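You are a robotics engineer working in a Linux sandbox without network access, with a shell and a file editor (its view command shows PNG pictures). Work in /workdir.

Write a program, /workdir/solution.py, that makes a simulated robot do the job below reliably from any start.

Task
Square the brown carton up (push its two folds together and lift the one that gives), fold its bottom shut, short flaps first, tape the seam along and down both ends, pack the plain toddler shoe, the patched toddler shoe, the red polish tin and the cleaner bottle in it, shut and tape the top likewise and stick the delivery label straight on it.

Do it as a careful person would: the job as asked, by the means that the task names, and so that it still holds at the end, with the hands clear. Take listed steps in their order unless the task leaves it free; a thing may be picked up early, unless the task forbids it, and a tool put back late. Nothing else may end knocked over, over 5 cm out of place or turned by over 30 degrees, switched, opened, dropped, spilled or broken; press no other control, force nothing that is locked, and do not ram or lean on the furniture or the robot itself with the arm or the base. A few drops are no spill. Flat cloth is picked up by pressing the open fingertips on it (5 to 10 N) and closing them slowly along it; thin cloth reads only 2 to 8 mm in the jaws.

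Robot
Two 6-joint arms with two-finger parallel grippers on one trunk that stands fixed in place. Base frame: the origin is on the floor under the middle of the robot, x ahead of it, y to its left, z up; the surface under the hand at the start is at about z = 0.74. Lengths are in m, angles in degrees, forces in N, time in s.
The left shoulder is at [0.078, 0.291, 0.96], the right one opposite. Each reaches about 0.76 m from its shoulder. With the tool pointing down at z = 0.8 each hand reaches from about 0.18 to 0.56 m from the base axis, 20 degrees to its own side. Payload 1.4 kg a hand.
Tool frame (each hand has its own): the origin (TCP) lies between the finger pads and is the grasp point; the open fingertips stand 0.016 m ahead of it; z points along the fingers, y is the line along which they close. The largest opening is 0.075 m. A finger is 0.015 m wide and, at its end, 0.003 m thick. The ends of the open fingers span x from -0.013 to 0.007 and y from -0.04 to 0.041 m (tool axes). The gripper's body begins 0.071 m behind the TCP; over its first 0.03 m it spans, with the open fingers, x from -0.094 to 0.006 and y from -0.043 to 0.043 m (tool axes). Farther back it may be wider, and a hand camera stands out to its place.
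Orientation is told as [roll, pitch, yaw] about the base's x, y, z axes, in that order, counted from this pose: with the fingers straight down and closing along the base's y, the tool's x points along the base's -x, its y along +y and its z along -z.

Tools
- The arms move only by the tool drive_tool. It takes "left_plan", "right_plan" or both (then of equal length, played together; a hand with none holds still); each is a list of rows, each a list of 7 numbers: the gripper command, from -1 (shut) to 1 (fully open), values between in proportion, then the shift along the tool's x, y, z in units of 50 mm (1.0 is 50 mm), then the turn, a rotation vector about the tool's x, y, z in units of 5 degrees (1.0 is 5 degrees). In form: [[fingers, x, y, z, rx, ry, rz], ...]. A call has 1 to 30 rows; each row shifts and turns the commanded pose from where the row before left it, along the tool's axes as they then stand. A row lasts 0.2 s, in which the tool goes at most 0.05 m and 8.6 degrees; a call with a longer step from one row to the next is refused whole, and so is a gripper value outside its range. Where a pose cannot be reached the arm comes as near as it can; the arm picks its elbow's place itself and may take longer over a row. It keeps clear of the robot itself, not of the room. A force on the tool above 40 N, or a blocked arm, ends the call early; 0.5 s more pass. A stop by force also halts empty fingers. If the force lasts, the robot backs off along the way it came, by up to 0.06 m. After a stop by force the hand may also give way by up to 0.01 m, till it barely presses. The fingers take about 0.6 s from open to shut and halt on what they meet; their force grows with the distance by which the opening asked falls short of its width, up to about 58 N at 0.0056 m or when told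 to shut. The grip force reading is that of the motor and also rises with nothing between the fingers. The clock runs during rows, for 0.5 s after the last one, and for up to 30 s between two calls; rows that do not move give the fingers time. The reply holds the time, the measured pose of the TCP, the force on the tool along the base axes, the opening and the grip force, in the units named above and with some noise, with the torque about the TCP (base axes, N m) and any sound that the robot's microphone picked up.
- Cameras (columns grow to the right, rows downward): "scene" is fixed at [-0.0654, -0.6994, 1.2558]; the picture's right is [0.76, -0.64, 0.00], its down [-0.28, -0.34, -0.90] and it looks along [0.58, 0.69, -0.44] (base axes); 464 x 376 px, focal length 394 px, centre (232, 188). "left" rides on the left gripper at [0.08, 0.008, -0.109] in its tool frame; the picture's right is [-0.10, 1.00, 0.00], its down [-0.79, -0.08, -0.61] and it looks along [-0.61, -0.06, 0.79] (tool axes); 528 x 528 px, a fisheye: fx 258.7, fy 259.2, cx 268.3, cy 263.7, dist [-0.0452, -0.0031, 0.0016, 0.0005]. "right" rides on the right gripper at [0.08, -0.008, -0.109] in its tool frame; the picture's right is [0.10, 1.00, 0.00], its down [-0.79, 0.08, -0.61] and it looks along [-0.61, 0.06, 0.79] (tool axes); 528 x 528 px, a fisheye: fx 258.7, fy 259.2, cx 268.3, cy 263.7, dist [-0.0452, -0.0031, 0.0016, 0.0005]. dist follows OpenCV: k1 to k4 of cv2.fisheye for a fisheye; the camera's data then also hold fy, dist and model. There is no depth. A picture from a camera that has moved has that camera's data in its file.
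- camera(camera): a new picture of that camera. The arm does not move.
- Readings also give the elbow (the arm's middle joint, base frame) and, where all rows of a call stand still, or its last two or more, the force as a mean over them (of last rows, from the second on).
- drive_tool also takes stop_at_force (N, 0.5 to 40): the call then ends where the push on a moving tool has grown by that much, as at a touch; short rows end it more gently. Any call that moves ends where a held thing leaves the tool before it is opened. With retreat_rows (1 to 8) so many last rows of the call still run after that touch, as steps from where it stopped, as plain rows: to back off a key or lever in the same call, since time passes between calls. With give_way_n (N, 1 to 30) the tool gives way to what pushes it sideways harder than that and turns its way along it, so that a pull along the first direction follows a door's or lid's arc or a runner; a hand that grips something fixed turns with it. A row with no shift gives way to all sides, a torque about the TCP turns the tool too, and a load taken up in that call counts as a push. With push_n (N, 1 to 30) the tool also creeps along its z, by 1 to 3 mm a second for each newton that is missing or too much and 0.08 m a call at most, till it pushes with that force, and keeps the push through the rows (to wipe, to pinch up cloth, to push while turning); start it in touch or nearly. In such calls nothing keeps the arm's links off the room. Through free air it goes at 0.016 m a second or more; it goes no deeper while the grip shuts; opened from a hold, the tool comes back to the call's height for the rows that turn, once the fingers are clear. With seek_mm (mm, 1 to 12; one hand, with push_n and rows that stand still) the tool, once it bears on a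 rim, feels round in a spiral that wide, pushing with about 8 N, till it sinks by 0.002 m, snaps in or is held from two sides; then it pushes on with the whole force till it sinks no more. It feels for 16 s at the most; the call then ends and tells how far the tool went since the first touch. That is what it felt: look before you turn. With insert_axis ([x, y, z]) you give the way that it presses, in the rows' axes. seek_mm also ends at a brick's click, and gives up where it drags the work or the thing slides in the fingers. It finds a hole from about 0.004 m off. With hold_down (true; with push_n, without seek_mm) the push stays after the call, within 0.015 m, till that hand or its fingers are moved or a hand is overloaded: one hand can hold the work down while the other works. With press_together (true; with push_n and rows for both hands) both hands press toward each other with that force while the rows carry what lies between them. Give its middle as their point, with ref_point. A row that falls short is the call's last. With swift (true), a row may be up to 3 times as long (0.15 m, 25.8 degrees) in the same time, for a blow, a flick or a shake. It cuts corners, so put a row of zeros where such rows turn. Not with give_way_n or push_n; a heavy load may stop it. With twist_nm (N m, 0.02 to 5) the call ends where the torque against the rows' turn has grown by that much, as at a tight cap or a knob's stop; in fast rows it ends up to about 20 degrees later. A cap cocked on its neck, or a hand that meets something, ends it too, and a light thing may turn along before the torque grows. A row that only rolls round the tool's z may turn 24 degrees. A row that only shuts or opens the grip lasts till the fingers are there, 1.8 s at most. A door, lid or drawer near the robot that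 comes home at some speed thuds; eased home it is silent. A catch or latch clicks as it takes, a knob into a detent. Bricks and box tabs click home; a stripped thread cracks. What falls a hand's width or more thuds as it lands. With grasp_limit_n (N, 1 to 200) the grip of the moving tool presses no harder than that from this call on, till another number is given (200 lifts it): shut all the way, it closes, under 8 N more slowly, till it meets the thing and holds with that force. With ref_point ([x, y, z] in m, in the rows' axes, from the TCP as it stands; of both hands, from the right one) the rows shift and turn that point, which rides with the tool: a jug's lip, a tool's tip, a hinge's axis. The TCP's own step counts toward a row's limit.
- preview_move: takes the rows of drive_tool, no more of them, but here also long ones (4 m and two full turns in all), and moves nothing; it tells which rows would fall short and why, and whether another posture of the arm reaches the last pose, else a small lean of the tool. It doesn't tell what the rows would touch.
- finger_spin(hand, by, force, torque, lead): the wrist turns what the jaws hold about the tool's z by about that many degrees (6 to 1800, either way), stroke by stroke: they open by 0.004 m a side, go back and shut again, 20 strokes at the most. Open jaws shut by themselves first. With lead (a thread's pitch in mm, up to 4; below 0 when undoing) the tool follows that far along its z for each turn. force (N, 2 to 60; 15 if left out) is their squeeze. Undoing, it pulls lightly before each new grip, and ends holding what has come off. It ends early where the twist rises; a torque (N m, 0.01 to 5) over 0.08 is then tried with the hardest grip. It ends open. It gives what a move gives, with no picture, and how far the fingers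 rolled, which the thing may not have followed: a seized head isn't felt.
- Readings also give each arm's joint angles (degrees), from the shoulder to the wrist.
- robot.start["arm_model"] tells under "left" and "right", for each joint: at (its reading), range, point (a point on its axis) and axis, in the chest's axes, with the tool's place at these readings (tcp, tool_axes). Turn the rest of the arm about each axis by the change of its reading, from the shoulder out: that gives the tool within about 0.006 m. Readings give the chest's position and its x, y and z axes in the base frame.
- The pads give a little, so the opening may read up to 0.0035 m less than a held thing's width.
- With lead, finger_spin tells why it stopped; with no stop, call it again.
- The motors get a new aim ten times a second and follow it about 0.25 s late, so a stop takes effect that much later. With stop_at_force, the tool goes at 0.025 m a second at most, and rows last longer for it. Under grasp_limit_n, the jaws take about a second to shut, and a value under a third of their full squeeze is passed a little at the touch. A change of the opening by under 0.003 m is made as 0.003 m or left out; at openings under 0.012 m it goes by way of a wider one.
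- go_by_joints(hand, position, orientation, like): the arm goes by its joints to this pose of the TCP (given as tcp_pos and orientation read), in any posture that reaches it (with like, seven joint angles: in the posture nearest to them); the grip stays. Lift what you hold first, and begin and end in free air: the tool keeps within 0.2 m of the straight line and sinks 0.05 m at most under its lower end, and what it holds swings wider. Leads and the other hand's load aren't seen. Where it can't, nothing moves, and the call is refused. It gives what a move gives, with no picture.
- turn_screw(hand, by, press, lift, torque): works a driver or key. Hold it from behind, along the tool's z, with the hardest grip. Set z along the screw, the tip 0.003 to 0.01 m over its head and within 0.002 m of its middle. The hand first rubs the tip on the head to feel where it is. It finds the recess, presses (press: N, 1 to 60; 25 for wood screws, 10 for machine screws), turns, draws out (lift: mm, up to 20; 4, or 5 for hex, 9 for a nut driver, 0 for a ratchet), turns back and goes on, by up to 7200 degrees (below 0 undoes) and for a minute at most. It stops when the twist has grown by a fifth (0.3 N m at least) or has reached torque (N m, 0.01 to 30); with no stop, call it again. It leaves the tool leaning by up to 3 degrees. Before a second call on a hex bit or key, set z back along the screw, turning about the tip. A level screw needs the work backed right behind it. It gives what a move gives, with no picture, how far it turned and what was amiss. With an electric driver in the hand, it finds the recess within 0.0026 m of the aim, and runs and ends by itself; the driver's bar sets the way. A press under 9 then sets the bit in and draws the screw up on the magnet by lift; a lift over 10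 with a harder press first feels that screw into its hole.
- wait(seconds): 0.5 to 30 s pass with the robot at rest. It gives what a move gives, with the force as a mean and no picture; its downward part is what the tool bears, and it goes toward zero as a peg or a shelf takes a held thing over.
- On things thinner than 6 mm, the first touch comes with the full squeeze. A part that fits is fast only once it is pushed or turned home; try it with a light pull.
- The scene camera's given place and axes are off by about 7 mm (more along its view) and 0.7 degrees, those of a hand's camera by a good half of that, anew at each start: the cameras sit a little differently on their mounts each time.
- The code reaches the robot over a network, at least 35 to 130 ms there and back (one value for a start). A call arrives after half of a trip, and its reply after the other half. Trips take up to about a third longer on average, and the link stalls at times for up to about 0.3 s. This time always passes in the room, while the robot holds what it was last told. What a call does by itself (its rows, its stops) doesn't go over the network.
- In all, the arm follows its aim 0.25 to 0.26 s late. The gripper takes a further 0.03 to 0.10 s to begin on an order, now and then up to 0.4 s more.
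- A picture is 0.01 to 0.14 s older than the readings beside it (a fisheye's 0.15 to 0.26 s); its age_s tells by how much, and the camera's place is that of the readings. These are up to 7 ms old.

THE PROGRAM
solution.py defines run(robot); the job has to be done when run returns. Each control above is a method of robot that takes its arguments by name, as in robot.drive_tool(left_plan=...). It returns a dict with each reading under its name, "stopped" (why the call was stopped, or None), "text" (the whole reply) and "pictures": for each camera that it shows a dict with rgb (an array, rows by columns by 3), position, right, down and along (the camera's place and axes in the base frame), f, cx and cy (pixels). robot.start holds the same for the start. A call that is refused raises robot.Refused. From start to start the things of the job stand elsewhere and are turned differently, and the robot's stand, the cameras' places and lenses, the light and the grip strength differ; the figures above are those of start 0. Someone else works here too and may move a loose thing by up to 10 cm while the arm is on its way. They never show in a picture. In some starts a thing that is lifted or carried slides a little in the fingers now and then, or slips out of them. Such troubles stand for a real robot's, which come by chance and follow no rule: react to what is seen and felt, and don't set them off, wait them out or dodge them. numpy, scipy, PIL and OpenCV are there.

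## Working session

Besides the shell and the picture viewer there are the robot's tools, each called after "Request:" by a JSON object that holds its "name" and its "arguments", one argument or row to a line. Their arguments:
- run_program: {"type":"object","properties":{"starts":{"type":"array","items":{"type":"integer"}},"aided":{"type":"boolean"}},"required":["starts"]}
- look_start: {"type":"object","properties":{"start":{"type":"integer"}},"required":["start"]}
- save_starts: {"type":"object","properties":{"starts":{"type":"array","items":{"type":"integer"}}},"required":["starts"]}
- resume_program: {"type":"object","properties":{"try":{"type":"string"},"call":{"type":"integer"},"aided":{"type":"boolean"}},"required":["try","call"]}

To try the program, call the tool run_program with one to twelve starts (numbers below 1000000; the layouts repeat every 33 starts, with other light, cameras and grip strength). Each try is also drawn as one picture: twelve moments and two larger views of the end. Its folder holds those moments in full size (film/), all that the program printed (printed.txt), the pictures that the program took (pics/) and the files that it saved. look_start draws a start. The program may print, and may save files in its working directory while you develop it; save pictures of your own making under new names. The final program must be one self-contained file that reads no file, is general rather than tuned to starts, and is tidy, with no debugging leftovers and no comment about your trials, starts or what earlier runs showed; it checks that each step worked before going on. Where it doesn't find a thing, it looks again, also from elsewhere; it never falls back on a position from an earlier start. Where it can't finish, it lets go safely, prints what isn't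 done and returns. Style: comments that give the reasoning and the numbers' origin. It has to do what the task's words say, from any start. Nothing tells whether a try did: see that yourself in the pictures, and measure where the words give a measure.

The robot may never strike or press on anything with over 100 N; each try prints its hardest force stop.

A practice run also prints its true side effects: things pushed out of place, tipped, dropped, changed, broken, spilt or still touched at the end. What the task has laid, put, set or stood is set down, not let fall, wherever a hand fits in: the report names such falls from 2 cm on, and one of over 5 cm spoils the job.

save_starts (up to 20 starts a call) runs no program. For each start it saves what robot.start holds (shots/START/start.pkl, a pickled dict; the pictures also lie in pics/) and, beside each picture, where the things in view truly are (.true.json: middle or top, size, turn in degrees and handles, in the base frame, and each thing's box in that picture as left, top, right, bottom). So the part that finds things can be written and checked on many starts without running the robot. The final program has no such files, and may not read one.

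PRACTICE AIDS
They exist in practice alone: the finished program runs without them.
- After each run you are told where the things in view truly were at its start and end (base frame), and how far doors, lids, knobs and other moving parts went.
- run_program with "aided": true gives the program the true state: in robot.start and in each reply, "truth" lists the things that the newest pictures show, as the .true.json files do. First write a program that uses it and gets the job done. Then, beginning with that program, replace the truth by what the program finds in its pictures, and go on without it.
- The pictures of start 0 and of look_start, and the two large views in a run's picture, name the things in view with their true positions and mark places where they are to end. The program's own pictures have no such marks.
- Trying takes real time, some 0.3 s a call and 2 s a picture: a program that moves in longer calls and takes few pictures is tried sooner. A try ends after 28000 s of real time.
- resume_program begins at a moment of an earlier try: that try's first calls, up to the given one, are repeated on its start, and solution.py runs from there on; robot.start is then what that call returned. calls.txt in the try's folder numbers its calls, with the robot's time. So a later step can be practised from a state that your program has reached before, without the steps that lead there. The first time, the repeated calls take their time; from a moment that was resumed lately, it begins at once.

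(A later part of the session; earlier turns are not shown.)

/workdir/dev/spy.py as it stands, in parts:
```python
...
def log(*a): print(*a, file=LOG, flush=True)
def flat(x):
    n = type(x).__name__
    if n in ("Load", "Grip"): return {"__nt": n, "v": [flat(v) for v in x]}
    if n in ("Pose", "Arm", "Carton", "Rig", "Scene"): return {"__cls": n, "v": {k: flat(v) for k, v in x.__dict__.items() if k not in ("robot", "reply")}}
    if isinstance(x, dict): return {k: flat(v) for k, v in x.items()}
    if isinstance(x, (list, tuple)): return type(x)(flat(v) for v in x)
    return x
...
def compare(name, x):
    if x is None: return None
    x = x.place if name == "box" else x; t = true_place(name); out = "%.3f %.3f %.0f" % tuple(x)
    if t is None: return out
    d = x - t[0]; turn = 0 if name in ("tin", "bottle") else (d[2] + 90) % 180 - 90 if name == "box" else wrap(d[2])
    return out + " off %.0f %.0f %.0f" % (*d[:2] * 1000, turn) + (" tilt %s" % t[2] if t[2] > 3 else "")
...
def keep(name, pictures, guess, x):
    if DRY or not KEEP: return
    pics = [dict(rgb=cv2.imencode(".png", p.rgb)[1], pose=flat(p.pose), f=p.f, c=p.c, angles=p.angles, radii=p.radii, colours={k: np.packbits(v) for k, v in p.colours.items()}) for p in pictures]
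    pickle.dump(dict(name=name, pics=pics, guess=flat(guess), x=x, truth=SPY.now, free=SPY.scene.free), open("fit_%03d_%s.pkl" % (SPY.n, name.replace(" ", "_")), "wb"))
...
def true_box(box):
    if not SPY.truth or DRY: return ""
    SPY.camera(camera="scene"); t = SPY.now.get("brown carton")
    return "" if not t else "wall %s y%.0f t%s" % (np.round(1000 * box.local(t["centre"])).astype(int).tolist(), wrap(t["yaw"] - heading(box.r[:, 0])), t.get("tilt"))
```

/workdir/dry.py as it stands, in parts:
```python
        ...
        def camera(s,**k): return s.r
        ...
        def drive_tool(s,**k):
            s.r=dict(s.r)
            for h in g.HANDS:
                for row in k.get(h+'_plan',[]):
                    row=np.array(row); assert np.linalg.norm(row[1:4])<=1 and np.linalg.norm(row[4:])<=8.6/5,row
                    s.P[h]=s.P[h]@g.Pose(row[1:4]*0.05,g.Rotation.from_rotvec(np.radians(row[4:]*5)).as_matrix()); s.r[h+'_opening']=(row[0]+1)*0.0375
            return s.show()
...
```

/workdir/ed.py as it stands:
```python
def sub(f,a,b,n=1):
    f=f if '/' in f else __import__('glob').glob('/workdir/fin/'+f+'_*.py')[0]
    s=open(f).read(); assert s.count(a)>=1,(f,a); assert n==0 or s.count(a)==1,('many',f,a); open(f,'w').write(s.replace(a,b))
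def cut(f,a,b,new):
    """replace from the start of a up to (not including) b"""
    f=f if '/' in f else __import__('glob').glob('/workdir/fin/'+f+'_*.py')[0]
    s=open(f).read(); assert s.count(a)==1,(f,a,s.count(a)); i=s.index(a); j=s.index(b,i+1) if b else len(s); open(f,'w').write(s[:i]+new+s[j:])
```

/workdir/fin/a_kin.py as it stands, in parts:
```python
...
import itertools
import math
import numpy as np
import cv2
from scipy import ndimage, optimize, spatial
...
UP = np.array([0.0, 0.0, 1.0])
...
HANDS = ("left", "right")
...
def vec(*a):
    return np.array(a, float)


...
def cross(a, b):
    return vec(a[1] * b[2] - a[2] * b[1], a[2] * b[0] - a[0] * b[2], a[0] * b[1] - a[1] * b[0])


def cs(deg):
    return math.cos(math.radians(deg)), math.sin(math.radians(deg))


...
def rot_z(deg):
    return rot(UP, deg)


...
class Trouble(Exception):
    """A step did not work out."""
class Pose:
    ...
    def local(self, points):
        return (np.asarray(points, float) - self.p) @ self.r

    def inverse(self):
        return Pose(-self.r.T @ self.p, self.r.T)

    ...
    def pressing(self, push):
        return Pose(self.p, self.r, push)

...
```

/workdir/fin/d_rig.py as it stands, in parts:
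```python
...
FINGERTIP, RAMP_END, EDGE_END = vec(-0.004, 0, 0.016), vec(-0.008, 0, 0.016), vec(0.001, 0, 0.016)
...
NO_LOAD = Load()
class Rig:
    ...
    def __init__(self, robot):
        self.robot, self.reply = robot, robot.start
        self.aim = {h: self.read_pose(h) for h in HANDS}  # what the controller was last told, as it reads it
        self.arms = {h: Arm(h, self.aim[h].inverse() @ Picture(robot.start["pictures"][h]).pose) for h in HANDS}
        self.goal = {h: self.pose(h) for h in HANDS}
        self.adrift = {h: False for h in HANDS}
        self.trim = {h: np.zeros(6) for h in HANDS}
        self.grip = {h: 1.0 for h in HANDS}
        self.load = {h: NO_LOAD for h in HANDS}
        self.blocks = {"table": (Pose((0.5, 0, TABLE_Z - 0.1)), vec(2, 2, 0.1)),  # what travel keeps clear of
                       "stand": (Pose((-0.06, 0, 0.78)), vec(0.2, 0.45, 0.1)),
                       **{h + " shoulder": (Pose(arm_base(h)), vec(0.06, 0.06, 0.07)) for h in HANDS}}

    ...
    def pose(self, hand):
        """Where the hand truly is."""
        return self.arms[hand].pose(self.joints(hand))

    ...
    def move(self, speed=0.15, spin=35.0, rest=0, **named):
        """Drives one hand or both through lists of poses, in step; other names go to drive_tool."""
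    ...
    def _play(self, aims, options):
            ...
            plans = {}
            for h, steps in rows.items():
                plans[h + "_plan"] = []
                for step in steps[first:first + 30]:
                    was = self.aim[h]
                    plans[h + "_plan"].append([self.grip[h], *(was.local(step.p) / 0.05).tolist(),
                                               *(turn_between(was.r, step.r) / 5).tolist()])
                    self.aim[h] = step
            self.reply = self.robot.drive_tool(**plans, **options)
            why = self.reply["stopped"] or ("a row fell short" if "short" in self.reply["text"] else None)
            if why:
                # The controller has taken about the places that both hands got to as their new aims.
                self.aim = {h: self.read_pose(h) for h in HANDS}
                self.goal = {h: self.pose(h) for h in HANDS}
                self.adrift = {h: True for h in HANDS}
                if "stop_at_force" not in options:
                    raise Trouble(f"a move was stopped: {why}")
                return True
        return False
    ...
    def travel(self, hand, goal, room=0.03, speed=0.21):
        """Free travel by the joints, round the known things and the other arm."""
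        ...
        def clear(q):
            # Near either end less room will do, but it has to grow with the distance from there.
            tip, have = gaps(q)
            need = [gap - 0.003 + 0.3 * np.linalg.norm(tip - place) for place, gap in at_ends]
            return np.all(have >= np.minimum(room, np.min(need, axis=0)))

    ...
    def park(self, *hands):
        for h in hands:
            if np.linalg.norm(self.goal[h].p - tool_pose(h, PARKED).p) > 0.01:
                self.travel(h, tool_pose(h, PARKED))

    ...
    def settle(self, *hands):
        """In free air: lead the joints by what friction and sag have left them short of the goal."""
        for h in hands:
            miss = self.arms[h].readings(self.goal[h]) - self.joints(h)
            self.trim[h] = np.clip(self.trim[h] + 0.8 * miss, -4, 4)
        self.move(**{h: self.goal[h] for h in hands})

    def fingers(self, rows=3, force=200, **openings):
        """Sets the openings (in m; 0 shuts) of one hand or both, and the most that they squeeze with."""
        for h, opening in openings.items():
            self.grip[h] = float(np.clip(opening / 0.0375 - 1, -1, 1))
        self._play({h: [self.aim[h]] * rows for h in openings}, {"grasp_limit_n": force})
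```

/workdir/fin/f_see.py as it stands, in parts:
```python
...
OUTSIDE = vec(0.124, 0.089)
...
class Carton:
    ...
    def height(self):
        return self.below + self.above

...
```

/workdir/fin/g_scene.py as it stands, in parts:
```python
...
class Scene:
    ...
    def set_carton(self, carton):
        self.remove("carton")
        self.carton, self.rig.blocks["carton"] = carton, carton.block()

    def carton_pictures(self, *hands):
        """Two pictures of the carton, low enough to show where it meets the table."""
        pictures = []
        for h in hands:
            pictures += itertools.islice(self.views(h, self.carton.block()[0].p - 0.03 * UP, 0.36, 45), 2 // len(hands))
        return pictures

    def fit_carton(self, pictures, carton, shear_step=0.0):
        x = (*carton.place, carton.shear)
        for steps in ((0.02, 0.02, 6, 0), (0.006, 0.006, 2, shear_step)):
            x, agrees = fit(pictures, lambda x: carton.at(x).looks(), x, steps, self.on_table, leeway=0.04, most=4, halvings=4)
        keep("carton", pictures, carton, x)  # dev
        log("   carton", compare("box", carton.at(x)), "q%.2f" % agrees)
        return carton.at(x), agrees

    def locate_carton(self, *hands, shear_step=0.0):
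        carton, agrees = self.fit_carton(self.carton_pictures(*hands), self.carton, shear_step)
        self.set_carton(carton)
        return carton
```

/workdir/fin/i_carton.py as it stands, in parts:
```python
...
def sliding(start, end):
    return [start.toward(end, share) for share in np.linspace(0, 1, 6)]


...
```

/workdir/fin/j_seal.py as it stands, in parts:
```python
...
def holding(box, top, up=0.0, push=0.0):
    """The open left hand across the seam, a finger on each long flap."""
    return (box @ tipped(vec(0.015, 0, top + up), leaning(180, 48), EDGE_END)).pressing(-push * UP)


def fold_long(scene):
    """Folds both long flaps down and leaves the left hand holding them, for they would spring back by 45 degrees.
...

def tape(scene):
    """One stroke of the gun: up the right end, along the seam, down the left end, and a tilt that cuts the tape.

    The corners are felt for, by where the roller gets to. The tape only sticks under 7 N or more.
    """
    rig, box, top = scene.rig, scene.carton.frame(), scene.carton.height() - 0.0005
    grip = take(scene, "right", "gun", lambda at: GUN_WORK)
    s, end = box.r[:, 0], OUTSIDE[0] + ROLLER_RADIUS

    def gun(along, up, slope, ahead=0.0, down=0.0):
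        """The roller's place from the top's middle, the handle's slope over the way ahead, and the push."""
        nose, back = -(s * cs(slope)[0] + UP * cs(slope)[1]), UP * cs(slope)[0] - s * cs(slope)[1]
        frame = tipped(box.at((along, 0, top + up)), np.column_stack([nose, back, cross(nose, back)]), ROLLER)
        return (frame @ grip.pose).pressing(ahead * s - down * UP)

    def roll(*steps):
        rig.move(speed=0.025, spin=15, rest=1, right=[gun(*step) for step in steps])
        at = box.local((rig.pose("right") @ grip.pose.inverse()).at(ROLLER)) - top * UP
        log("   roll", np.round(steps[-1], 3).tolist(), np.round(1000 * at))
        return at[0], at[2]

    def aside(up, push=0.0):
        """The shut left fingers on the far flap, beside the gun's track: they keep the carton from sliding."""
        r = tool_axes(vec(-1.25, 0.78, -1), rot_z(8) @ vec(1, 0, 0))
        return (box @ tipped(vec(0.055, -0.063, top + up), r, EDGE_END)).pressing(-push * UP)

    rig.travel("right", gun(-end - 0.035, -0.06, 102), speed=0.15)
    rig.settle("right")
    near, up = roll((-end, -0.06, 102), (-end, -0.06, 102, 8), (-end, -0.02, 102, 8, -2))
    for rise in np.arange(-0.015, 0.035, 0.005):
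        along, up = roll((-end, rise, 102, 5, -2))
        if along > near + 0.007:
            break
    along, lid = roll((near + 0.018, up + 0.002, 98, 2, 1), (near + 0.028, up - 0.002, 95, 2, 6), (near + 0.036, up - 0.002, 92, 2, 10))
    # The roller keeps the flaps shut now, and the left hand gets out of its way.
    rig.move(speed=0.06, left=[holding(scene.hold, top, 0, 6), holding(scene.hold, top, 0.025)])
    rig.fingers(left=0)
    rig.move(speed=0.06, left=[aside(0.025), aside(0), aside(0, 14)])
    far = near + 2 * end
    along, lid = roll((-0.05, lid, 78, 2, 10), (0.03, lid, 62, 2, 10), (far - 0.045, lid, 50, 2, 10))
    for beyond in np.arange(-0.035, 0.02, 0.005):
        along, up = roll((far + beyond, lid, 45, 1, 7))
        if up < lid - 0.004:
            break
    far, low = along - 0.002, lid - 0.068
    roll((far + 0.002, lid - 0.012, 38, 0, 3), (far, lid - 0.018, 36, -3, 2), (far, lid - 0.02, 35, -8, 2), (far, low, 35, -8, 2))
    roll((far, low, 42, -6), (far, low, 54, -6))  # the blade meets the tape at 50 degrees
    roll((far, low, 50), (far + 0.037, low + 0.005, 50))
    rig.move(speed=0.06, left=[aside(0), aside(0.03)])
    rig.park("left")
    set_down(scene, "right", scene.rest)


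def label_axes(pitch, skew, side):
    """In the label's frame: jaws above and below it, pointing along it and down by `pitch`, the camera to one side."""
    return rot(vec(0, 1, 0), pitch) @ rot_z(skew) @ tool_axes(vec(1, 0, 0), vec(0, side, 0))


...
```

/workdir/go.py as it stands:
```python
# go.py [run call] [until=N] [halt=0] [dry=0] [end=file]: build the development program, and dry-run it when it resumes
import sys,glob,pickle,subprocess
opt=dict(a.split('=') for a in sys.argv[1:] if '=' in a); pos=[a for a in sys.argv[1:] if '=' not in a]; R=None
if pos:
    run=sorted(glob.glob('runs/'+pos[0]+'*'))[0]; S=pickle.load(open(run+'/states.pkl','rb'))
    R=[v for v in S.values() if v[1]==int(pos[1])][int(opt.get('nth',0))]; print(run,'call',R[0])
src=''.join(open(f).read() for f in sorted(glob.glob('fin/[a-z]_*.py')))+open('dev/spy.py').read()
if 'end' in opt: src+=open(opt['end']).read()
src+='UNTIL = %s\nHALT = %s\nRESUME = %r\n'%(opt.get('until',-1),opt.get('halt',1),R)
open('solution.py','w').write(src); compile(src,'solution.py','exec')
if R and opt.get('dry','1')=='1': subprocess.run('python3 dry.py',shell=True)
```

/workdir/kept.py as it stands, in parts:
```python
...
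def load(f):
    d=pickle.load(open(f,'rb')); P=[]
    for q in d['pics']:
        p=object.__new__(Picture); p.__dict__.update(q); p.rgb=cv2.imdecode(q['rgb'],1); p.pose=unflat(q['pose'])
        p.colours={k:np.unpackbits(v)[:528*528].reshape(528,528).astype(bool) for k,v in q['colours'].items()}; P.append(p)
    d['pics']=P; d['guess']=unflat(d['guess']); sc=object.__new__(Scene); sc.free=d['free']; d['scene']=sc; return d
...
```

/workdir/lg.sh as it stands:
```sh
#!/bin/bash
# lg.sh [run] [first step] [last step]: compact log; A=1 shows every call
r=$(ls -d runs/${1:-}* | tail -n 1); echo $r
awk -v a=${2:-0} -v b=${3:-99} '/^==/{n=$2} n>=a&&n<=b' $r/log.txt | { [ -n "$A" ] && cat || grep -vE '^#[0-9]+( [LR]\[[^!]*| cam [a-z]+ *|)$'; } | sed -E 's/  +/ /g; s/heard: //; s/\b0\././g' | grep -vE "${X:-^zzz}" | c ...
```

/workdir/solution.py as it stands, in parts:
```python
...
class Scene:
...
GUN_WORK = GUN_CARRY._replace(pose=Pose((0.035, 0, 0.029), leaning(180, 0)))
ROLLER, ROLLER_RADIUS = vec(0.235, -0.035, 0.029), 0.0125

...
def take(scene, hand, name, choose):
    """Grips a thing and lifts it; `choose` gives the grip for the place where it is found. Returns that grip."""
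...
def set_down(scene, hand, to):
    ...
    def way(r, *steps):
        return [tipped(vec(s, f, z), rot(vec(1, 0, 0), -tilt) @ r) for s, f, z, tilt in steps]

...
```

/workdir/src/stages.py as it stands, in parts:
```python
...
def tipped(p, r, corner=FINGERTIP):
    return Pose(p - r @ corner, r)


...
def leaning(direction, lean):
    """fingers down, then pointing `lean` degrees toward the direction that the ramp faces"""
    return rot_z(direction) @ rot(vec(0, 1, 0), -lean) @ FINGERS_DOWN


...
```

View /workdir/v/m1.png

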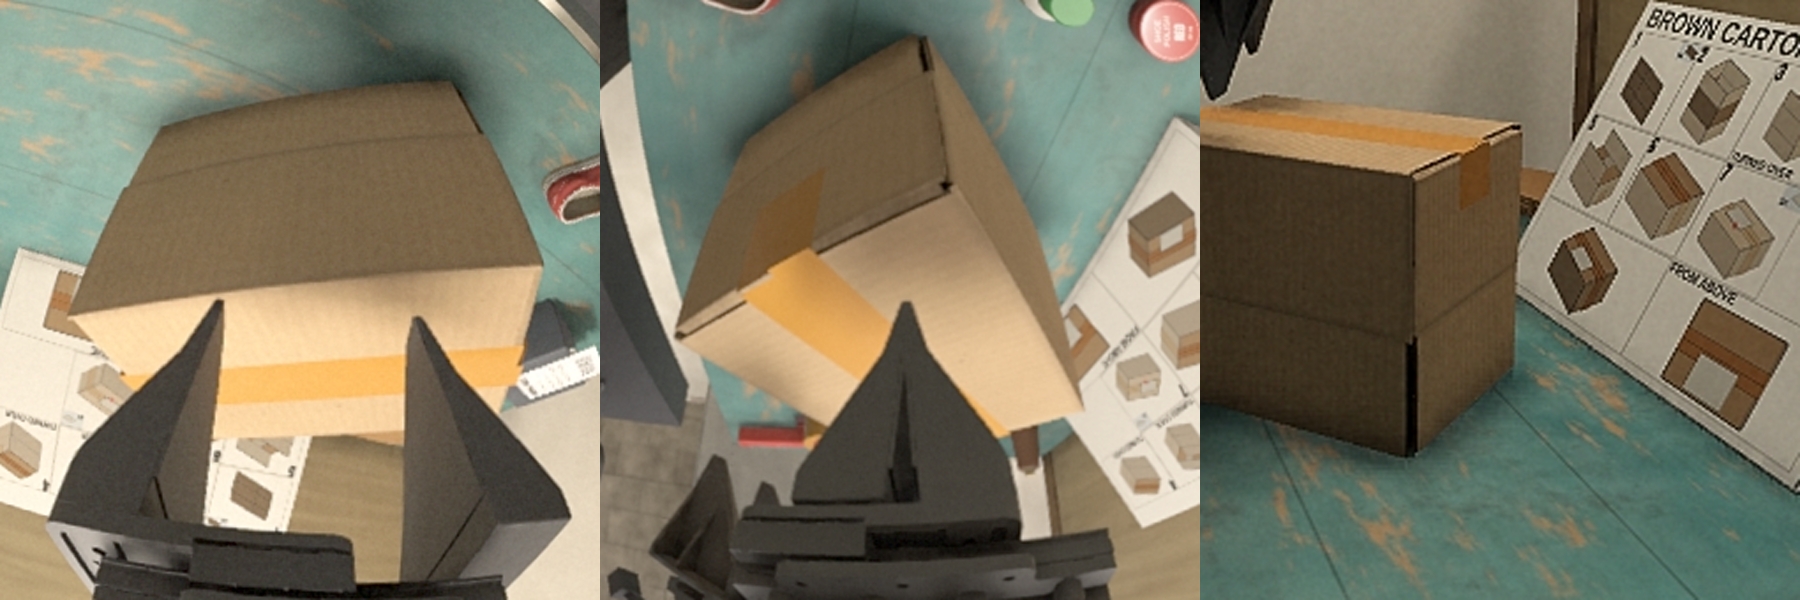

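```bash
cd /workdir; grep -E "^#2(2[2-9]|3[0-9]) L" runs/085_start7/log.txt | cut -c1-120; grep -n "def views" -B2 -A3 fin/g_scene.py | head; cat dumptrue.py | head -20; python3 -c "
import json,glob
for f in sorted(glob.glob('/workdir/runs/085_start7/pics/*.true.json'))[-3:]: print(f)
"
```

```text
#223 L[393,-85,954] F[1,-1,16] o62 e[26,-31,36] R[608,-299,1077] F[4,-2,-4] o22 e[-1,-2,-15]
#225 L[393,-85,954] F[1,-1,16] o62 e[26,-31,35] R[582,-272,1077] F[5,-2,-3] o22 e[-2,-1,-15]
#226 L[394,-85,954] F[-1,2,14] o62 e[25,-29,34] R[581,-269,1077] F[4,-2,-5] o22 e[2,-3,-10]
#227 L[395,-86,954] F[-1,2,13] o62 e[24,-28,33] R[580,-270,1076] F[5,-3,-3] o22 e[4,-6,-9]
#229 L[395,-86,954] F[1,0,14] o62 e[23,-27,33] R[579,-270,1077] F[6,-3,-4] o22 e[5,-9,-6]
#230 L[396,-87,954] F[-1,2,13] o62 e[22,-26,32] R[580,-270,1077] F[0,-1,-4] o22 e[8,-11,-4] !heard: rip
#231 L[396,-87,955] F[0,-2,14] o62 e[21,-26,31] R[580,-269,1077] F[1,-3,-4] o22 e[11,-14,-2]
#232 L[396,-87,955] F[1,0,13] o62 e[20,-24,31] R[580,-269,1076] F[3,-4,-2] o22 e[14,-16,0]
#233 L[397,-88,955] F[1,0,13] o62 e[20,-23,30] R[575,-266,1071] F[0,-3,-6] o22 e[12,-15,-4]
117-        return picture
118-
119:    def views(self, hand, target, distance, down):
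120-        """Pictures of a place, one after the other, each from a new side."""
121-        rig, used = self.rig, []
122-        options = itertools.product((1, 1.2, 1.45, 1.7), (0, -12, 12, -24), (0, 25, -25, 50, -50))
import json,sys,glob
def things(s):
    T={}
    for c in ['scene','left','right']:
        for t in json.load(open(f'shots/{s}/pics/000_{c}.true.json'))['things']:
            T.setdefault(t['name'],t)
    return T
if __name__=='__main__':
    for s in map(int,sys.argv[1:]):
        print('---',s)
        for n,t in sorted(things(s).items()):
            print(n,{k:v for k,v in t.items() if k not in('name','box')})
```

```bash
cd /workdir; python3 - <<'E'
from ed import *
sub('h','ROLLER, ROLLER_RADIUS = vec(0.235, -0.035, 0.029), 0.0125','ROLLER, ROLLER_RADIUS = vec(0.229, -0.033, 0.029), 0.008  # as felt against the carton, with the give of the grip')
sub('d','''            self.reply = self.robot.drive_tool(**plans, **options)
''','''            self.reply = self.robot.drive_tool(**plans, **options)
            self.heard.update({sound: self.reply["text"].count(sound) for sound in ("rip", "snap")})
''')
sub('d','''        self.load = {h: NO_LOAD for h in HANDS}
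''','''        self.load = {h: NO_LOAD for h in HANDS}
        self.heard = collections.Counter()
''')
cut('j','def tape(scene):','def label_axes','''def tape(scene):
    """One stroke of the gun: up the right end, along the seam, down the left end, and a tilt that cuts the tape.

    The tape sticks under 4 N or more, with a rip for each 2 cm; the carton slides at a third of what holds it down.
    The corners are felt for: there the soft wrist lets the roller swing round the edge.
    """
    rig, box, top = scene.rig, scene.carton.frame(), scene.carton.height() - 0.0005
    grip = take(scene, "right", "gun", lambda at: GUN_WORK)
    s, end = box.r[:, 0], OUTSIDE[0] + ROLLER_RADIUS

    def gun(along, up, slope, ahead=0.0, down=0.0):
        """The roller's place from the top's middle, the handle's slope over the way ahead, and the push."""
        nose, back = -(s * cs(slope)[0] + UP * cs(slope)[1]), UP * cs(slope)[0] - s * cs(slope)[1]
        frame = tipped(box.at((along, 0, top + up)), np.column_stack([nose, back, cross(nose, back)]), ROLLER)
        return (frame @ grip.pose).pressing(ahead * s - down * UP)

    def roll(*steps):
        rig.move(speed=0.025, spin=15, rest=1, right=[gun(*step) for step in steps])
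        at = box.local((rig.pose("right") @ grip.pose.inverse()).at(ROLLER)) - top * UP
        log("   R", np.round(np.multiply(steps[-1][:2], 1000)).astype(int).tolist(), steps[-1][2:], "->", np.round(1000 * at).astype(int).tolist(), dict(rig.heard))
        return at[0], at[2]

    def aside(up, push=0.0):
        """The shut left fingers on the far flap, beside the gun's track: they keep the carton from sliding."""
        return (box @ tipped(vec(0.06, -0.06, top + up), leaning(135, 64) @ rot_z(-30), EDGE_END)).pressing(-push * UP)

    rig.travel("right", gun(-end - 0.035, -0.05, 102), speed=0.15)
    rig.settle("right")
    rig.move(left=holding(scene.hold, top, 0, 25))
    rig.heard.clear()
    near, up = roll((-end, -0.05, 102), (-end, -0.05, 102, 2.5))
    roll((near, -0.05, 102, 5.5), (near, -0.048, 102, 5.5), (near, -0.024, 102, 5.5, -1))
    for rise in np.arange(-0.018, 0.03, 0.005):
        along, lid = roll((near, rise, 102, 5, -1))
        if along > near + 0.018:
            break
    near_leg = rig.heard["rip"]
    along, lid = roll((near + 0.02, lid, 100, 0.5, 8), (near + 0.03, lid, 97, 1, 9), (near + 0.045, lid, 92, 1, 9))
    log(true_box(box))
    # The roller keeps the flaps shut now, and the left hand gets out of its way.
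    rig.move(speed=0.06, left=[holding(scene.hold, top, 0, 6), holding(scene.hold, top, 0.025)])
    rig.fingers(left=0)
    rig.move(speed=0.06, left=[aside(0.025), aside(0), aside(0, 20)])
    far = near + 2 * end
    along, lid = roll((-0.05, lid, 78, 1, 9), (0.03, lid, 62, 1, 9), (far - 0.045, lid, 48, 1, 8))
    for beyond in np.arange(-0.035, 0.04, 0.005):
        along, up = roll((far + beyond, lid, 45, 1, 7))
        if up < lid - 0.006:
            break
    seam, low = rig.heard["rip"] - near_leg, lid - 0.062
    far, up = roll((along, lid - 0.018, 38), (along, lid - 0.02, 36, -2))
    roll((far, lid - 0.02, 35, -6), (far, lid - 0.022, 35, -6), (far, low, 35, -6, 1))
    whole = min(near_leg, rig.heard["rip"] - near_leg - seam) >= 3 and seam >= 10 and not rig.heard["snap"]
    roll((far, low, 42, -5), (far, low, 54, -5))  # the blade meets the tape at 50 degrees
    roll((far, low, 50), (far + 0.037, low + 0.005, 50))
    log("   tape", near_leg, seam, dict(rig.heard), whole, true_box(box))
    rig.move(speed=0.06, left=[aside(0), aside(0.03)])
    rig.park("left")
    set_down(scene, "right", scene.rest)
    scene.locate_carton("right")


''')
E
cat > dev/x_tape2.py <<'E'
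def dev_end(scene):
    tape(scene); log("== 9 again"); fold_long(scene); tape(scene); scene.locate_carton("right","left"); SPY.camera(camera="scene")
E
grep -c "grip" <<< "the grip"; python3 - <<'E'
import re
L=open('/workdir/runs/085_start7/log.txt').read()
print(set(re.findall(r'!.*',L)))
import pickle
print(pickle.load(open('/workdir/shots/0/start.pkl','rb'))['text'][:900])
E
python3 go.py 085 9 until=9 end=dev/x_tape2.py dry=0
```

```text
1
{'!heard: snap', '!heard: rip, rip, rip, rip', '!heard: rip, rip, rip', '!heard: rip'}
clock: 0.0
left_tcp_pos: [0.2946, 0.1601, 1.0033]
left_orientation: [0.2, -0.2, -0.3]
left_ft_force: [-0.8, 0.6, -1.0]
left_ft_torque: [0.02, 0.0, -0.02]
left_opening: 0.0751
left_grasp_force: 0.1
left_joint angles: [26.9, 8.7, 0.0, 89.8, 81.4, 90.2, 26.6]
left_elbow: [0.114, 0.2729, 1.2209]
right_tcp_pos: [0.2604, -0.0848, 1.0038]
right_orientation: [0.1, -0.3, 0.2]
right_ft_force: [-0.6, -0.8, 0.0]
right_ft_torque: [0.0, -0.04, -0.01]
right_opening: 0.0751
right_grasp_force: 0.0
right_joint angles: [41.4, 11.8, 0.0, 86.1, 81.9, 90.1, 41.2]
right_elbow: [0.1149, -0.2509, 1.2178]
chest position: [-0.0001, 0.0, 0.96]
chest axes: [[1.0, 0.0, 0.0], [0.0, 1.0, 0.0], [0.0, 0.0, 1.0]]
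runs/085_start7 call 208
```

```bash
cd /workdir; python3 - <<'E'
from ed import *
sub('d','''self.heard.update({sound: self.reply["text"].count(sound) for sound in ("rip", "snap")})''','''self.heard.update(re.findall(r"\\b(rip|snap|thud)\\b", self.reply["text"]))''')
sub('a','import math\n','import math\nimport re\n')
sub('dev/spy.py','if k not in ("robot", "reply")','if k not in ("robot", "reply", "heard")')
E
python3 go.py 085 9 until=9 end=dev/x_tape2.py dry=0
```

```text
runs/085_start7 call 208
```

Request:
{"name": "resume_program", "arguments": {
  "try": "085_start7",
  "call": 208,
  "aided": true
}}

```text
start 7: the program ran to its end; ended at 669 s after 144 calls; force stops 0; side effects: none; picture: runs/086_start7/film.png
truly, at the start (base frame, m): brown carton middle [0.341, -0.132, 0.742], turned -103.0 degrees; plain toddler shoe middle [0.297, 0.27, 0.761], turned -32.0 degrees; brown carton inside top [0.292, -0.122, 0.828], turned -103.0 degrees; patched toddler shoe middle [0.231, 0.091, 0.761], turned 64.0 degrees; red polish tin middle [0.563, 0.111, 0.752], turned 117.0 degrees; cleaner bottle middle [0.456, 0.102, 0.784], turned -172.0 degrees; delivery label middle [0.43, 0.252, 0.815], turned -107.0 degrees; brown carton left bottom flap middle [0.256, -0.077, 0.749], turned to 0.0 degrees (shut 90.0, open 0.0); brown carton front bottom flap middle [0.244, -0.111, 0.742], turned to 0.0 degrees (shut 90.0, open 0.0); brown carton left wall middle [0.348, -0.098, 0.749], turned to 2.0 degrees (shut 90.0, open 0.0); label feeder middle [0.455, 0.245, 0.777], turned -107.0 degrees; brown carton left top flap middle [0.441, -0.119, 0.749], turned to 0.0 degrees (shut 90.0, open 0.0); brown carton front top flap middle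 [0.437, -0.154, 0.742], turned to 0.0 degrees (shut 90.0, open 0.0); brown carton back bottom flap middle [0.207, -0.276, 0.752], turned to 0.0 degrees (shut 90.0, open 0.0); brown carton back wall middle [0.304, -0.298, 0.752], turned to 178.0 degrees (shut 90.0, open 0.0); brown carton right bottom flap middle [0.203, -0.312, 0.745], turned to -0.0 degrees (shut 90.0, open 0.0)
truly, at the end (base frame, m): brown carton middle [0.363, -0.185, 0.881], turned -48.0 degrees; plain toddler shoe middle [0.297, 0.27, 0.761], turned -32.0 degrees; brown carton inside top [0.428, -0.126, 0.931], turned -48.0 degrees; patched toddler shoe middle [0.231, 0.091, 0.761], turned 64.0 degrees; red polish tin middle [0.563, 0.111, 0.752], turned 117.0 degrees; cleaner bottle middle [0.456, 0.102, 0.784], turned -172.0 degrees; delivery label middle [0.43, 0.252, 0.815], turned -107.0 degrees; brown carton left bottom flap middle [0.374, -0.064, 0.93], turned to 93.9 degrees (shut 90.0, open 0.0); brown carton front bottom flap middle [0.395, -0.156, 0.937], turned to 90.2 degrees (shut 90.0, open 0.0); brown carton left wall middle [0.343, -0.034, 0.881], turned to 92.1 degrees (shut 90.0, open 0.0); brown carton back bottom flap middle [0.455, -0.092, 0.937], turned to 90.3 degrees (shut 90.0, open 0.0); brown carton back wall middle [0.487, -0.063, 0.881], turned to 87.9 degrees (shut 90.0, open 0.0); brown carton right bottom flap middle [0.477, -0.183, 0.933], turned to 90.4 degrees (shut 90.0, open 0.0); brown carton left top flap middle [0.343, -0.034, 0.787], turned to 0.0 degrees (shut 90.0, open 0.0); brown carton front top flap middle [0.364, -0.184, 0.783], turned to 1.2 degrees (shut 90.0, open 0.0); brown carton right wall middle [0.508, -0.214, 0.881], turned to 92.1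 degrees (shut 90.0, open 0.0)
truly, parts that move: brown carton left bottom flap turns from 90 (shut) to 0 (open) degrees: 0 at the start, 0 to 94.1 on the way, 93.9 at the end; brown carton front bottom flap turns from 90 (shut) to 0 (open) degrees: 0 at the start, -2.6 to 90.3 on the way, 90.2 at the end; brown carton left wall turns from 90 (shut) to 0 (open) degrees: 2 at the start, 2 to 92.1 on the way, 92.1 at the end; brown carton left top flap turns from 90 (shut) to 0 (open) degrees: 0 at the start, 0 to 0 on the way, 0 at the end; brown carton front top flap turns from 90 (shut) to 0 (open) degrees: 0 at the start, 0 to 1.2 on the way, 1.2 at the end; brown carton back bottom flap turns from 90 (shut) to 0 (open) degrees: 0 at the start, -1.4 to 90.3 on the way, 90.3 at the end; brown carton back wall turns from 90 (shut) to 0 (open) degrees: 178 at the start, 87.9 to 178 on the way, 87.9 at the end; brown carton right bottom flap turns from 90 (shut) to 0 (open) degrees: -0 at the start, -0 to 92.7 on the way, 90.4 at the end
```

```bash
cd /workdir; X='^#[0-9]+ [LR].*!(rip|snap|, )*$' W=130 ./lg.sh "" 7 12
```

```text
runs/086_start7
== 9 tape the bottom call 208 t373 cpu0
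#211 cam right babf=90 frbf=90 lebf=94 lew=92 ribf=90
 search gun .279 -.671 10 off 12 2 0 q0.80
 search gun .280 -.670 10 off 13 3 0 q0.84
 R [-132, -50] (102, 2.5) -> [-130, 1, -49] {}
 R [-130, -24] (102, 5.5, -1) -> [-127, 1, -21] {'rip': 1}
 R [-130, -18] (102, 5, -1) -> [-128, 0, -16] {'rip': 2}
 R [-130, -13] (102, 5, -1) -> [-128, -1, -11] {'rip': 2}
 R [-130, -8] (102, 5, -1) -> [-128, -1, -6] {'rip': 2}
 R [-130, -3] (102, 5, -1) -> [-124, -2, 3] {'rip': 3}
 R [-130, 2] (102, 5, -1) -> [-100, 5, 11] {'rip': 3}
 R [-85, 11] (92, 1, 9) -> [-78, 5, 8] {'rip': 5}
wall [1, 95, 141] y178 t90
 R [89, 8] (48, 1, 8) -> [90, 6, 7] {'rip': 13}
 R [99, 7] (45, 1, 7) -> [99, 4, 7] {'rip': 13}
 R [104, 7] (45, 1, 7) -> [105, 4, 7] {'rip': 14}
 R [109, 7] (45, 1, 7) -> [108, 4, 7] {'rip': 14}
 R [114, 7] (45, 1, 7) -> [114, 4, 7] {'rip': 14}
 R [119, 7] (45, 1, 7) -> [120, 4, 7] {'rip': 14}
 R [124, 7] (45, 1, 7) -> [124, 4, 7] {'rip': 14}
 R [129, 7] (45, 1, 7) -> [141, 12, -12] {'rip': 14}
 R [141, -13] (36, -2) -> [136, 4, -10] {'rip': 14}
 R [136, -55] (35, -6, 1) -> [133, 2, -54] {'rip': 16}
 R [136, -55] (54, -5) -> [134, -3, -50] {'rip': 16, 'snap': 1}
 R [173, -50] (50,) -> [171, 1, -48] {'rip': 16, 'snap': 1}
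 tape 3 11 {'rip': 16, 'snap': 1} False wall [1, 93, 141] y178 t90
 carton .432 -.120 133 off 6 4 1 q1.00
== 9 again
 long margins {'left': [31, 34, 41], 'right': [52, 50, 51]}
 angles [46. 33.]
 angles [75. 60.]
 angles [91. 87.]
 carton .432 -.120 133 off 6 4 1 q0.98
 search gun .272 -.670 9 off 12 5 0 q0.81
 search gun .271 -.672 9 off 11 3 0 q0.82
 R [-132, -50] (102, 2.5) -> [-131, 2, -51] {}
 R [-131, -24] (102, 5.5, -1) -> [-129, 1, -26] {'rip': 1}
 R [-131, -18] (102, 5, -1) -> [-130, 1, -20] {'rip': 1}
 R [-131, -13] (102, 5, -1) -> [-130, 1, -14] {'rip': 2}
 R [-131, -8] (102, 5, -1) -> [-130, 0, -9] {'rip': 2}
 R [-131, -3] (102, 5, -1) -> [-130, 0, -3] {'rip': 2}
 R [-131, 2] (102, 5, -1) -> [-125, 0, 5] {'rip': 3}
 R [-131, 7] (102, 5, -1) -> [-98, 7, 12] {'rip': 3}
 R [-86, 12] (92, 1, 9) -> [-83, 6, 10] {'rip': 4}
wall [-1, 94, 141] y179 t90
 R [88, 10] (48, 1, 8) -> [88, 4, 8] {'rip': 13}
 R [98, 8] (45, 1, 7) -> [98, 4, 8] {'rip': 13}
 R [103, 8] (45, 1, 7) -> [100, 4, 8] {'rip': 13}
 R [108, 8] (45, 1, 7) -> [106, 3, 8] {'rip': 14}
 R [113, 8] (45, 1, 7) -> [111, 3, 9] {'rip': 14}
 R [118, 8] (45, 1, 7) -> [116, 2, 9] {'rip': 14}
 R [123, 8] (45, 1, 7) -> [122, 2, 9] {'rip': 14}
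 R [128, 8] (45, 1, 7) -> [126, 3, 8] {'rip': 14}
 R [133, 8] (45, 1, 7) -> [144, 9, -11] {'rip': 14}
 R [144, -12] (36, -2) -> [137, 3, -9] {'rip': 14}
 R [137, -54] (35, -6, 1) -> [134, -1, -52] {'rip': 16}
 R [137, -54] (54, -5) -> [135, -3, -50] {'rip': 16, 'snap': 1}
 R [174, -49] (50,) -> [170, 0, -46] {'rip': 16, 'snap': 1}
 tape 3 11 {'rip': 16, 'snap': 1} False wall [-1, 94, 141] y179 t90
 carton .432 -.120 133 off 7 4 1 q0.99
 carton .431 -.120 133 off 6 4 1 q0.97
```

```bash
cd /workdir; python3 - <<'E'
import cv2,glob,numpy as np
P=sorted(glob.glob('/workdir/runs/086_start7/pics/*.png')); print([p[-14:] for p in P[-14:]])
S=[p for p in P if 'scene' in p]
g=lambda i: np.clip((i/255.)**0.6*255,0,255).astype(np.uint8)
ims=[g(cv2.imread(S[1]))[130:270,200:340],g(cv2.imread(S[-1]))[130:270,200:340],g(cv2.imread(P[-2]))[110:310,110:310]]
cv2.imwrite('/workdir/v/m1.png',np.hstack([cv2.resize(i,(500,500),interpolation=cv2.INTER_CUBIC) for i in ims]))
E
```

```text
['/295_scene.png', '/308_right.png', '/311_right.png', '/330_right.png', '/333_right.png', '/336_right.png', '/342_right.png', '/360_scene.png', '/380_scene.png', '/392_right.png', '/396_right.png', '/399_right.png', 's/402_left.png', '/403_scene.png']
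```

View /workdir/v/m1.png

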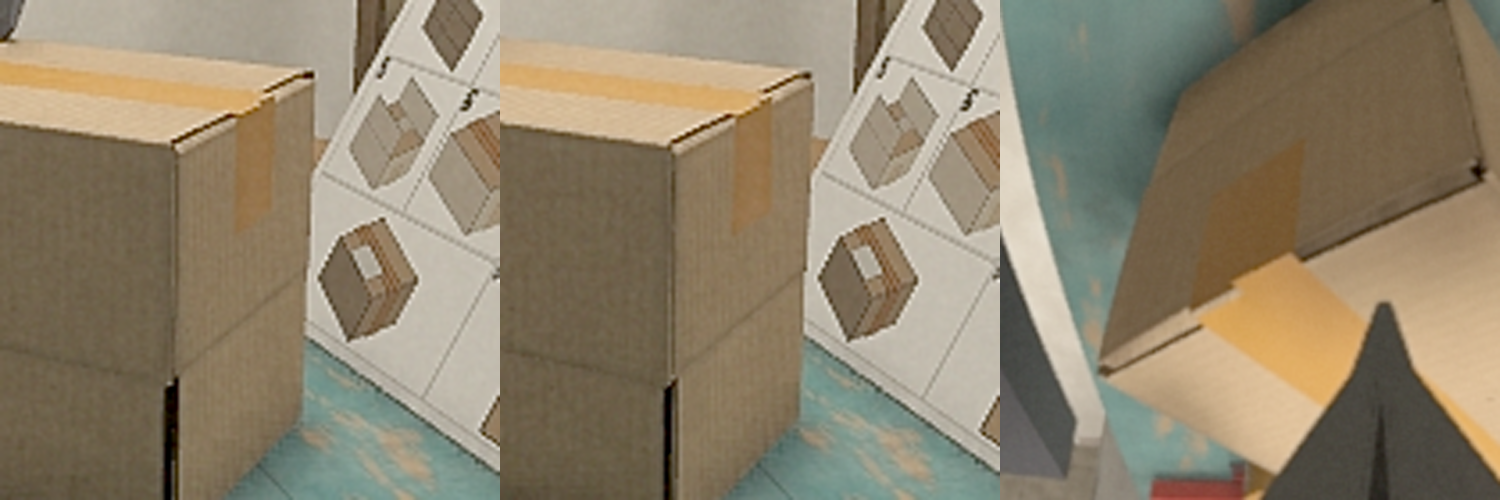

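```bash
cd /workdir; python3 - <<'E'
from ed import *
sub('j','''    roll((far, lid - 0.02, 35, -6), (far, lid - 0.022, 35, -6), (far, low, 35, -6, 1))
    whole = min(near_leg, rig.heard["rip"] - near_leg - seam) >= 3 and seam >= 10 and not rig.heard["snap"]
''','''    roll((far, lid - 0.02, 35, -6.5))
    roll((far, low, 35, -6.5, 1))
    whole = min(near_leg, rig.heard["rip"] - near_leg - seam) >= 2 and seam >= 10 and not rig.heard["snap"]
''')
sub('j','''    roll((near, -0.05, 102, 5.5), (near, -0.048, 102, 5.5), (near, -0.024, 102, 5.5, -1))
''','''    roll((near, -0.05, 102, 6))
    roll((near, -0.024, 102, 6, -1))
''')
sub('j','lid - 0.062','lid - 0.064')
sub('j','''    set_down(scene, "right", scene.rest)
    scene.locate_carton("right")
''','''    set_down(scene, "right", scene.rest)
    if not whole:
        raise Trouble("the strip of tape is not whole")
''')
cut('g','''    def locate_carton(self''',None,'''    def locate_carton(self, *hands, shear_step=0.0):
        """Fits the carton where it should be; failing that, from guesses all round and with new pictures."""
        pictures = self.carton_pictures(*hands)
        carton, agrees = self.fit_carton(pictures, self.carton, shear_step)
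        for _ in range(2):
            if agrees < 0.8:
                guesses = itertools.product((-0.07, 0, 0.07), (-0.07, 0, 0.07), (-25, 0, 25))
                carton, agrees = max((self.fit_carton(pictures, carton.at(carton.place + by), shear_step) for by in guesses), key=lambda f: f[1])
                self.set_carton(carton)
                pictures = self.carton_pictures(*hands)
                carton, agrees = self.fit_carton(pictures, carton, shear_step)
        self.set_carton(carton)
        if agrees < 0.8:
            raise Trouble("the carton does not look as it should")
        return carton
''')
sub('g','''        keep("carton", pictures, carton, x)  # dev
        log("   carton", compare("box", carton.at(x)), "q%.2f" % agrees)
''','')
sub('g','''        self.set_carton(carton)
        if agrees < 0.8:
            raise''','''        self.set_carton(carton)
        keep("carton", pictures, carton, vec(*carton.place, carton.shear))  # dev
        log("   carton", compare("box", carton), "shear %.0f q%.2f" % (carton.shear, agrees))
        if agrees < 0.8:
            raise''')
E
python3 go.py 085 9
```

```text
resume dry to step 9 1s over  near {} 9:TROUBLE the strip of tape is not whole | tape
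runs/085_start7 call 208
```

Request:
{"name": "resume_program", "arguments": {
  "try": "085_start7",
  "call": 208,
  "aided": true
}}

```text
start 7: the program ran to its end; ended at 1096 s after 388 calls; force stops 0; side effects: parcel label is still touched; picture: runs/087_start7/film.png
truly, at the start (base frame, m): brown carton middle [0.341, -0.132, 0.742], turned -103.0 degrees; plain toddler shoe middle [0.297, 0.27, 0.761], turned -32.0 degrees; brown carton inside top [0.292, -0.122, 0.828], turned -103.0 degrees; patched toddler shoe middle [0.231, 0.091, 0.761], turned 64.0 degrees; red polish tin middle [0.563, 0.111, 0.752], turned 117.0 degrees; cleaner bottle middle [0.456, 0.102, 0.784], turned -172.0 degrees; delivery label middle [0.43, 0.252, 0.815], turned -107.0 degrees; brown carton left bottom flap middle [0.256, -0.077, 0.749], turned to 0.0 degrees (shut 90.0, open 0.0); brown carton front bottom flap middle [0.244, -0.111, 0.742], turned to 0.0 degrees (shut 90.0, open 0.0); brown carton left wall middle [0.348, -0.098, 0.749], turned to 2.0 degrees (shut 90.0, open 0.0); label feeder middle [0.455, 0.245, 0.777], turned -107.0 degrees; brown carton left top flap middle [0.441, -0.119, 0.749], turned to 0.0 degrees (shut 90.0, open 0.0); brown carton front top flap middle [0.437, -0.154, 0.742], turned to 0.0 degrees (shut 90.0, open 0.0); brown carton back bottom flap middle [0.207, -0.276, 0.752], turned to 0.0 degrees (shut 90.0, open 0.0); brown carton back wall middle [0.304, -0.298, 0.752], turned to 178.0 degrees (shut 90.0, open 0.0); brown carton right bottom flap middle [0.203, -0.312, 0.745], turned to -0.0 degrees (shut 90.0, open 0.0)
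truly, at the end (base frame, m): brown carton middle [0.488, -0.063, 0.797], turned -50.0 degrees; delivery label middle [0.322, 0.275, 0.843], turned -107.0 degrees; label feeder middle [0.456, 0.245, 0.777], turned -107.0 degrees; brown carton left wall middle [0.341, -0.023, 0.797], turned to 92.1 degrees (shut 90.0, open 0.0); brown carton left top flap middle [0.368, -0.057, 0.849], turned to 90.0 degrees (shut 90.0, open 0.0); brown carton back top flap middle [0.384, -0.142, 0.853], turned to 90.2 degrees (shut 90.0, open 0.0); brown carton right top flap middle [0.471, -0.175, 0.848], turned to 91.8 degrees (shut 90.0, open 0.0); brown carton front top flap middle [0.455, -0.09, 0.853], turned to 90.3 degrees (shut 90.0, open 0.0); brown carton back wall middle [0.351, -0.169, 0.797], turned to 87.9 degrees (shut 90.0, open 0.0); brown carton right wall middle [0.498, -0.21, 0.797], turned to 92.1 degrees (shut 90.0, open 0.0)
truly, parts that move: brown carton left bottom flap turns from 90 (shut) to 0 (open) degrees: 0 at the start, 0 to 93.9 on the way, 89.9 at the end; brown carton front bottom flap turns from 90 (shut) to 0 (open) degrees: 0 at the start, 0 to 90.3 on the way, 90 at the end; brown carton left wall turns from 90 (shut) to 0 (open) degrees: 2 at the start, 2 to 92.1 on the way, 92.1 at the end; brown carton left top flap turns from 90 (shut) to 0 (open) degrees: 0 at the start, 0 to 145.3 on the way, 90 at the end; brown carton front top flap turns from 90 (shut) to 0 (open) degrees: 0 at the start, -10.3 to 90.3 on the way, 90.3 at the end; brown carton back bottom flap turns from 90 (shut) to 0 (open) degrees: 0 at the start, 0 to 90.3 on the way, 90 at the end; brown carton back wall turns from 90 (shut) to 0 (open) degrees: 178 at the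 start, 87.9 to 178 on the way, 87.9 at the end; brown carton right bottom flap turns from 90 (shut) to 0 (open) degrees: -0 at the start, -0 to 90.1 on the way, 89.8 at the end
Trying to stick the label on: a move was stopped: stopped in row 15 (left hand): the arm was blocked (forearm on something outside); the commanded pose is now the measured one
```

```bash
cd /workdir; X='^#[0-9]+ [LR].*!(rip|snap|, )*$|^ R ' W=150 ./lg.sh "" 9 30
```

```text
runs/087_start7
== 9 tape the bottom call 208 t373 cpu0
#211 cam right babf=90 frbf=90 lebf=94 lew=92 ribf=90
 search gun .280 -.671 10 off 13 2 0 q0.80
 search gun .280 -.671 10 off 13 2 0 q0.82
wall [1, 95, 141] y178 t90
 tape 4 11 {'rip': 17, 'snap': 1} True wall [0, 94, 141] y178 t90
== 10 tip the carton over call 261 t493 cpu2
 carton .432 -.119 133 off 6 5 1 shear 0 q0.99
 best reach the carton's ends .25 2.51
 best reach the carton's ends 1.0 4.23
#280 cam right babf=90 frbf=90 lebf=92 lew=92 ribf=90
 carton .439 -.151 87 off 3 4 1 shear 0 q0.96
== 11 stand it upright call 283 t538 cpu3
 best stand the carton up -8 1.61
#296 cam right babf=90 lew=92 ribf=90
#299 cam right babf=90 lebf=90 lew=92
 carton .388 -.286 97 off 7 6 0 shear 0 q0.97
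== 12 pack the plain shoe call 299 t568 cpu5
#303 cam left lew=92 ribf=90
 search plain shoe .302 .273 415 off 5 3 -3 q0.55
 best carry the plain shoe 1
 search plain shoe .300 .272 57 off 3 2 -1 q0.59
#321 cam right babf=90 lew=92 ribf=90
#324 cam right babf=90 lebf=90 lew=92
 carton .388 -.287 97 off 7 5 0 shear 0 q0.96
#327 cam right babf=90 frbf=90 lew=92 ribf=90
 search plain shoe .418 -.057 35 off 5 4 0 q0.53
 best grip the plain shoe 1
 search plain shoe .419 -.056 36 off 5 5 1 q0.49
#342 cam right frbf=90 lew=92 ribf=90
 packed plain shoe [ 34. -44. 28.] turn 2 tilt 0
== 13 pack the patched shoe call 342 t641 cpu7
#345 cam right babf=90 lew=92 ribf=90
#348 cam right babf=90 lebf=90 lew=92
 carton .388 -.287 97 off 7 5 -0 shear 0 q0.98
#351 cam right babf=90 frbf=90 lew=92
 search patched shoe .232 .094 151 off 1 3 -3 q0.48
 best grip the patched shoe 1
#356 cam right babf=90 frbf=90
 search patched shoe .231 .095 153 off -0 4 -1 q0.47
#366 cam right frbf=90 lew=92 ribf=90
 packed patched shoe [33. 55. 28.] turn 8 tilt 0
== 14 pack the tin call 366 t682 cpu7
#370 cam left lebf=90 lew=92
 search tin .567 .113 0 off 4 2 0 q0.84
 best carry the tin 1
 search tin .567 .115 0 off 4 4 0 q0.81
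#388 cam right babf=90 lew=92 ribf=90
#391 cam right babf=90 lebf=90 lew=92
 carton .387 -.287 98 off 6 5 0 shear 0 q0.96
#394 cam right babf=90 frbf=90 lew=92 ribf=90
 search tin .422 -.062 -75 off 3 3 0 q0.85
 best grip the tin 1
 search tin .422 -.061 -75 off 2 4 0 q0.85
#409 cam right babf=90 frbf=90 ribf=90
 packed tin [-75. 4. 20.] turn -4 tilt 0
== 15 pack the bottle call 409 t758 cpu8
#413 cam left lew=92
 search bottle .457 .104 0 off 1 2 0 q1.07
 best carry the bottle 1
 search bottle .458 .106 0 off 2 4 0 q1.05
#431 cam right babf=90 frbf=90 lew=92 ribf=90
#434 cam right babf=90 frbf=90 lebf=90 lew=92
 carton .388 -.287 98 off 8 5 0 shear 0 q0.95
#437 cam right babf=90 frbf=90 lew=92 ribf=90
 search bottle .380 -.039 3 off 2 3 0 q1.00
 best grip the bottle 1
 search bottle .379 -.041 3 off 1 1 0 q1.04
#452 cam right babf=90 frbf=90 lew=92
 packed bottle [-6. 3. 48.] turn 84 tilt 0
== 16 bring the carton between the hands call 452 t831 cpu9
 best reach the near flap 0 2.97
#465 cam right babf=90 frbf=90 lew=92 ribf=90
#468 cam right babf=90 lew=92 ribf=90
 carton .425 -.112 130 off 4 7 0 shear 0 q1.00
== 17 fold the short top flaps call 468 t853 cpu9
 best reach the short flaps 0 1.99
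 best reach the short flaps 20 1.0
#474 cam scene babf=90 letf=25 lew=92 ribf=90 ritf=22
 watch [18. 14.] [490, -65, 797] y-50 t90
#476 cam scene babf=90 letf=32 lew=92 ribf=90 ritf=32
 watch [30. 30.] [490, -65, 797] y-50 t90
#478 cam scene babf=90 letf=52 lew=92 ribf=90 ritf=51
 watch [53. 54.] [490, -65, 797] y-50 t90
#480 cam scene babf=90 letf=93 lew=92 ribf=90 ritf=91
 watch [93. 92.] [490, -65, 797] y-50 t90
#482 cam scene babf=90 letf=117 lew=92 ribf=90 ritf=117
 watch [116. 119.] [490, -65, 797] y-50 t90
#484 cam scene babf=90 letf=143 lew=92 ribf=90 ritf=141
 watch [141. 144.] [490, -65, 797] y-50 t90
#486 cam scene babf=90 letf=145 lew=92 ribf=90 ritf=147
 watch [143. 150.] [490, -65, 797] y-50 t90
#488 cam scene babf=90 letf=145 lew=92 ribf=90 ritf=150
 watch [144. 153.] [490, -65, 797] y-50 t90
#491 cam scene babf=90 letf=88 lew=92 ribf=90 ritf=92
 watch [70. 73.] [490, -65, 797] y-50 t90
#496 cam right babf=90 letf=88 lew=92 ritf=92
 carton .425 -.112 130 off 4 6 0 shear 0 q0.96
== 18 set it straight again call 499 t908 cpu10
== 19 fold the long top flaps call 499 t908 cpu10
 long margins {'left': [38, 41, 46], 'right': [32, 38, 39]}
 angles [23. 24.]
 angles [55. 59.]
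 angles [89. 87.]
#517 cam right babf=90 batf=90 frtf=90 letf=90 lew=92 ritf=92
 carton .424 -.113 130 off 3 5 -0 shear 0 q0.96
== 20 tape the top call 520 t940 cpu10
 search gun .271 -.672 10 off 11 2 1 q0.80
 search gun .274 -.672 10 off 14 2 1 q0.85
wall [-3, -82, 57] y-180 t90
 tape 4 11 {'rip': 17, 'snap': 1} True wall [-3, -82, 57] y-180 t90
== 21 stick the label on call 574 t1062 cpu11
 carton .423 -.111 130 off 3 6 0 shear 0 q0.97
#584 cam left batf=90 frtf=90 letf=90 lew=92 ritf=92
 search label .431 .254 -16 off 1 2 1 q0.85
 best reach the label (30, -20, -1) 1
#589 cam left batf=90 frbf=90 frtf=90 letf=90 lew=92 ritf=92
 search label .430 .252 -19 off -0 0 -2 q0.99
#593 L[282,289,876] F[0,-3,2] o0 e[-2,-9,-7] !the left forearm leant on something, up to 38 N !hardest press of base, trunk or arm so far: 33 N !stops
TROUBLE a move was stopped: stopped in row 15 (left hand): the arm was blocked (forearm on something outside); the commanded pose is now the measured 
#595 cam left batf=90 frtf=90 letf=90 lew=92 ritf=92
```

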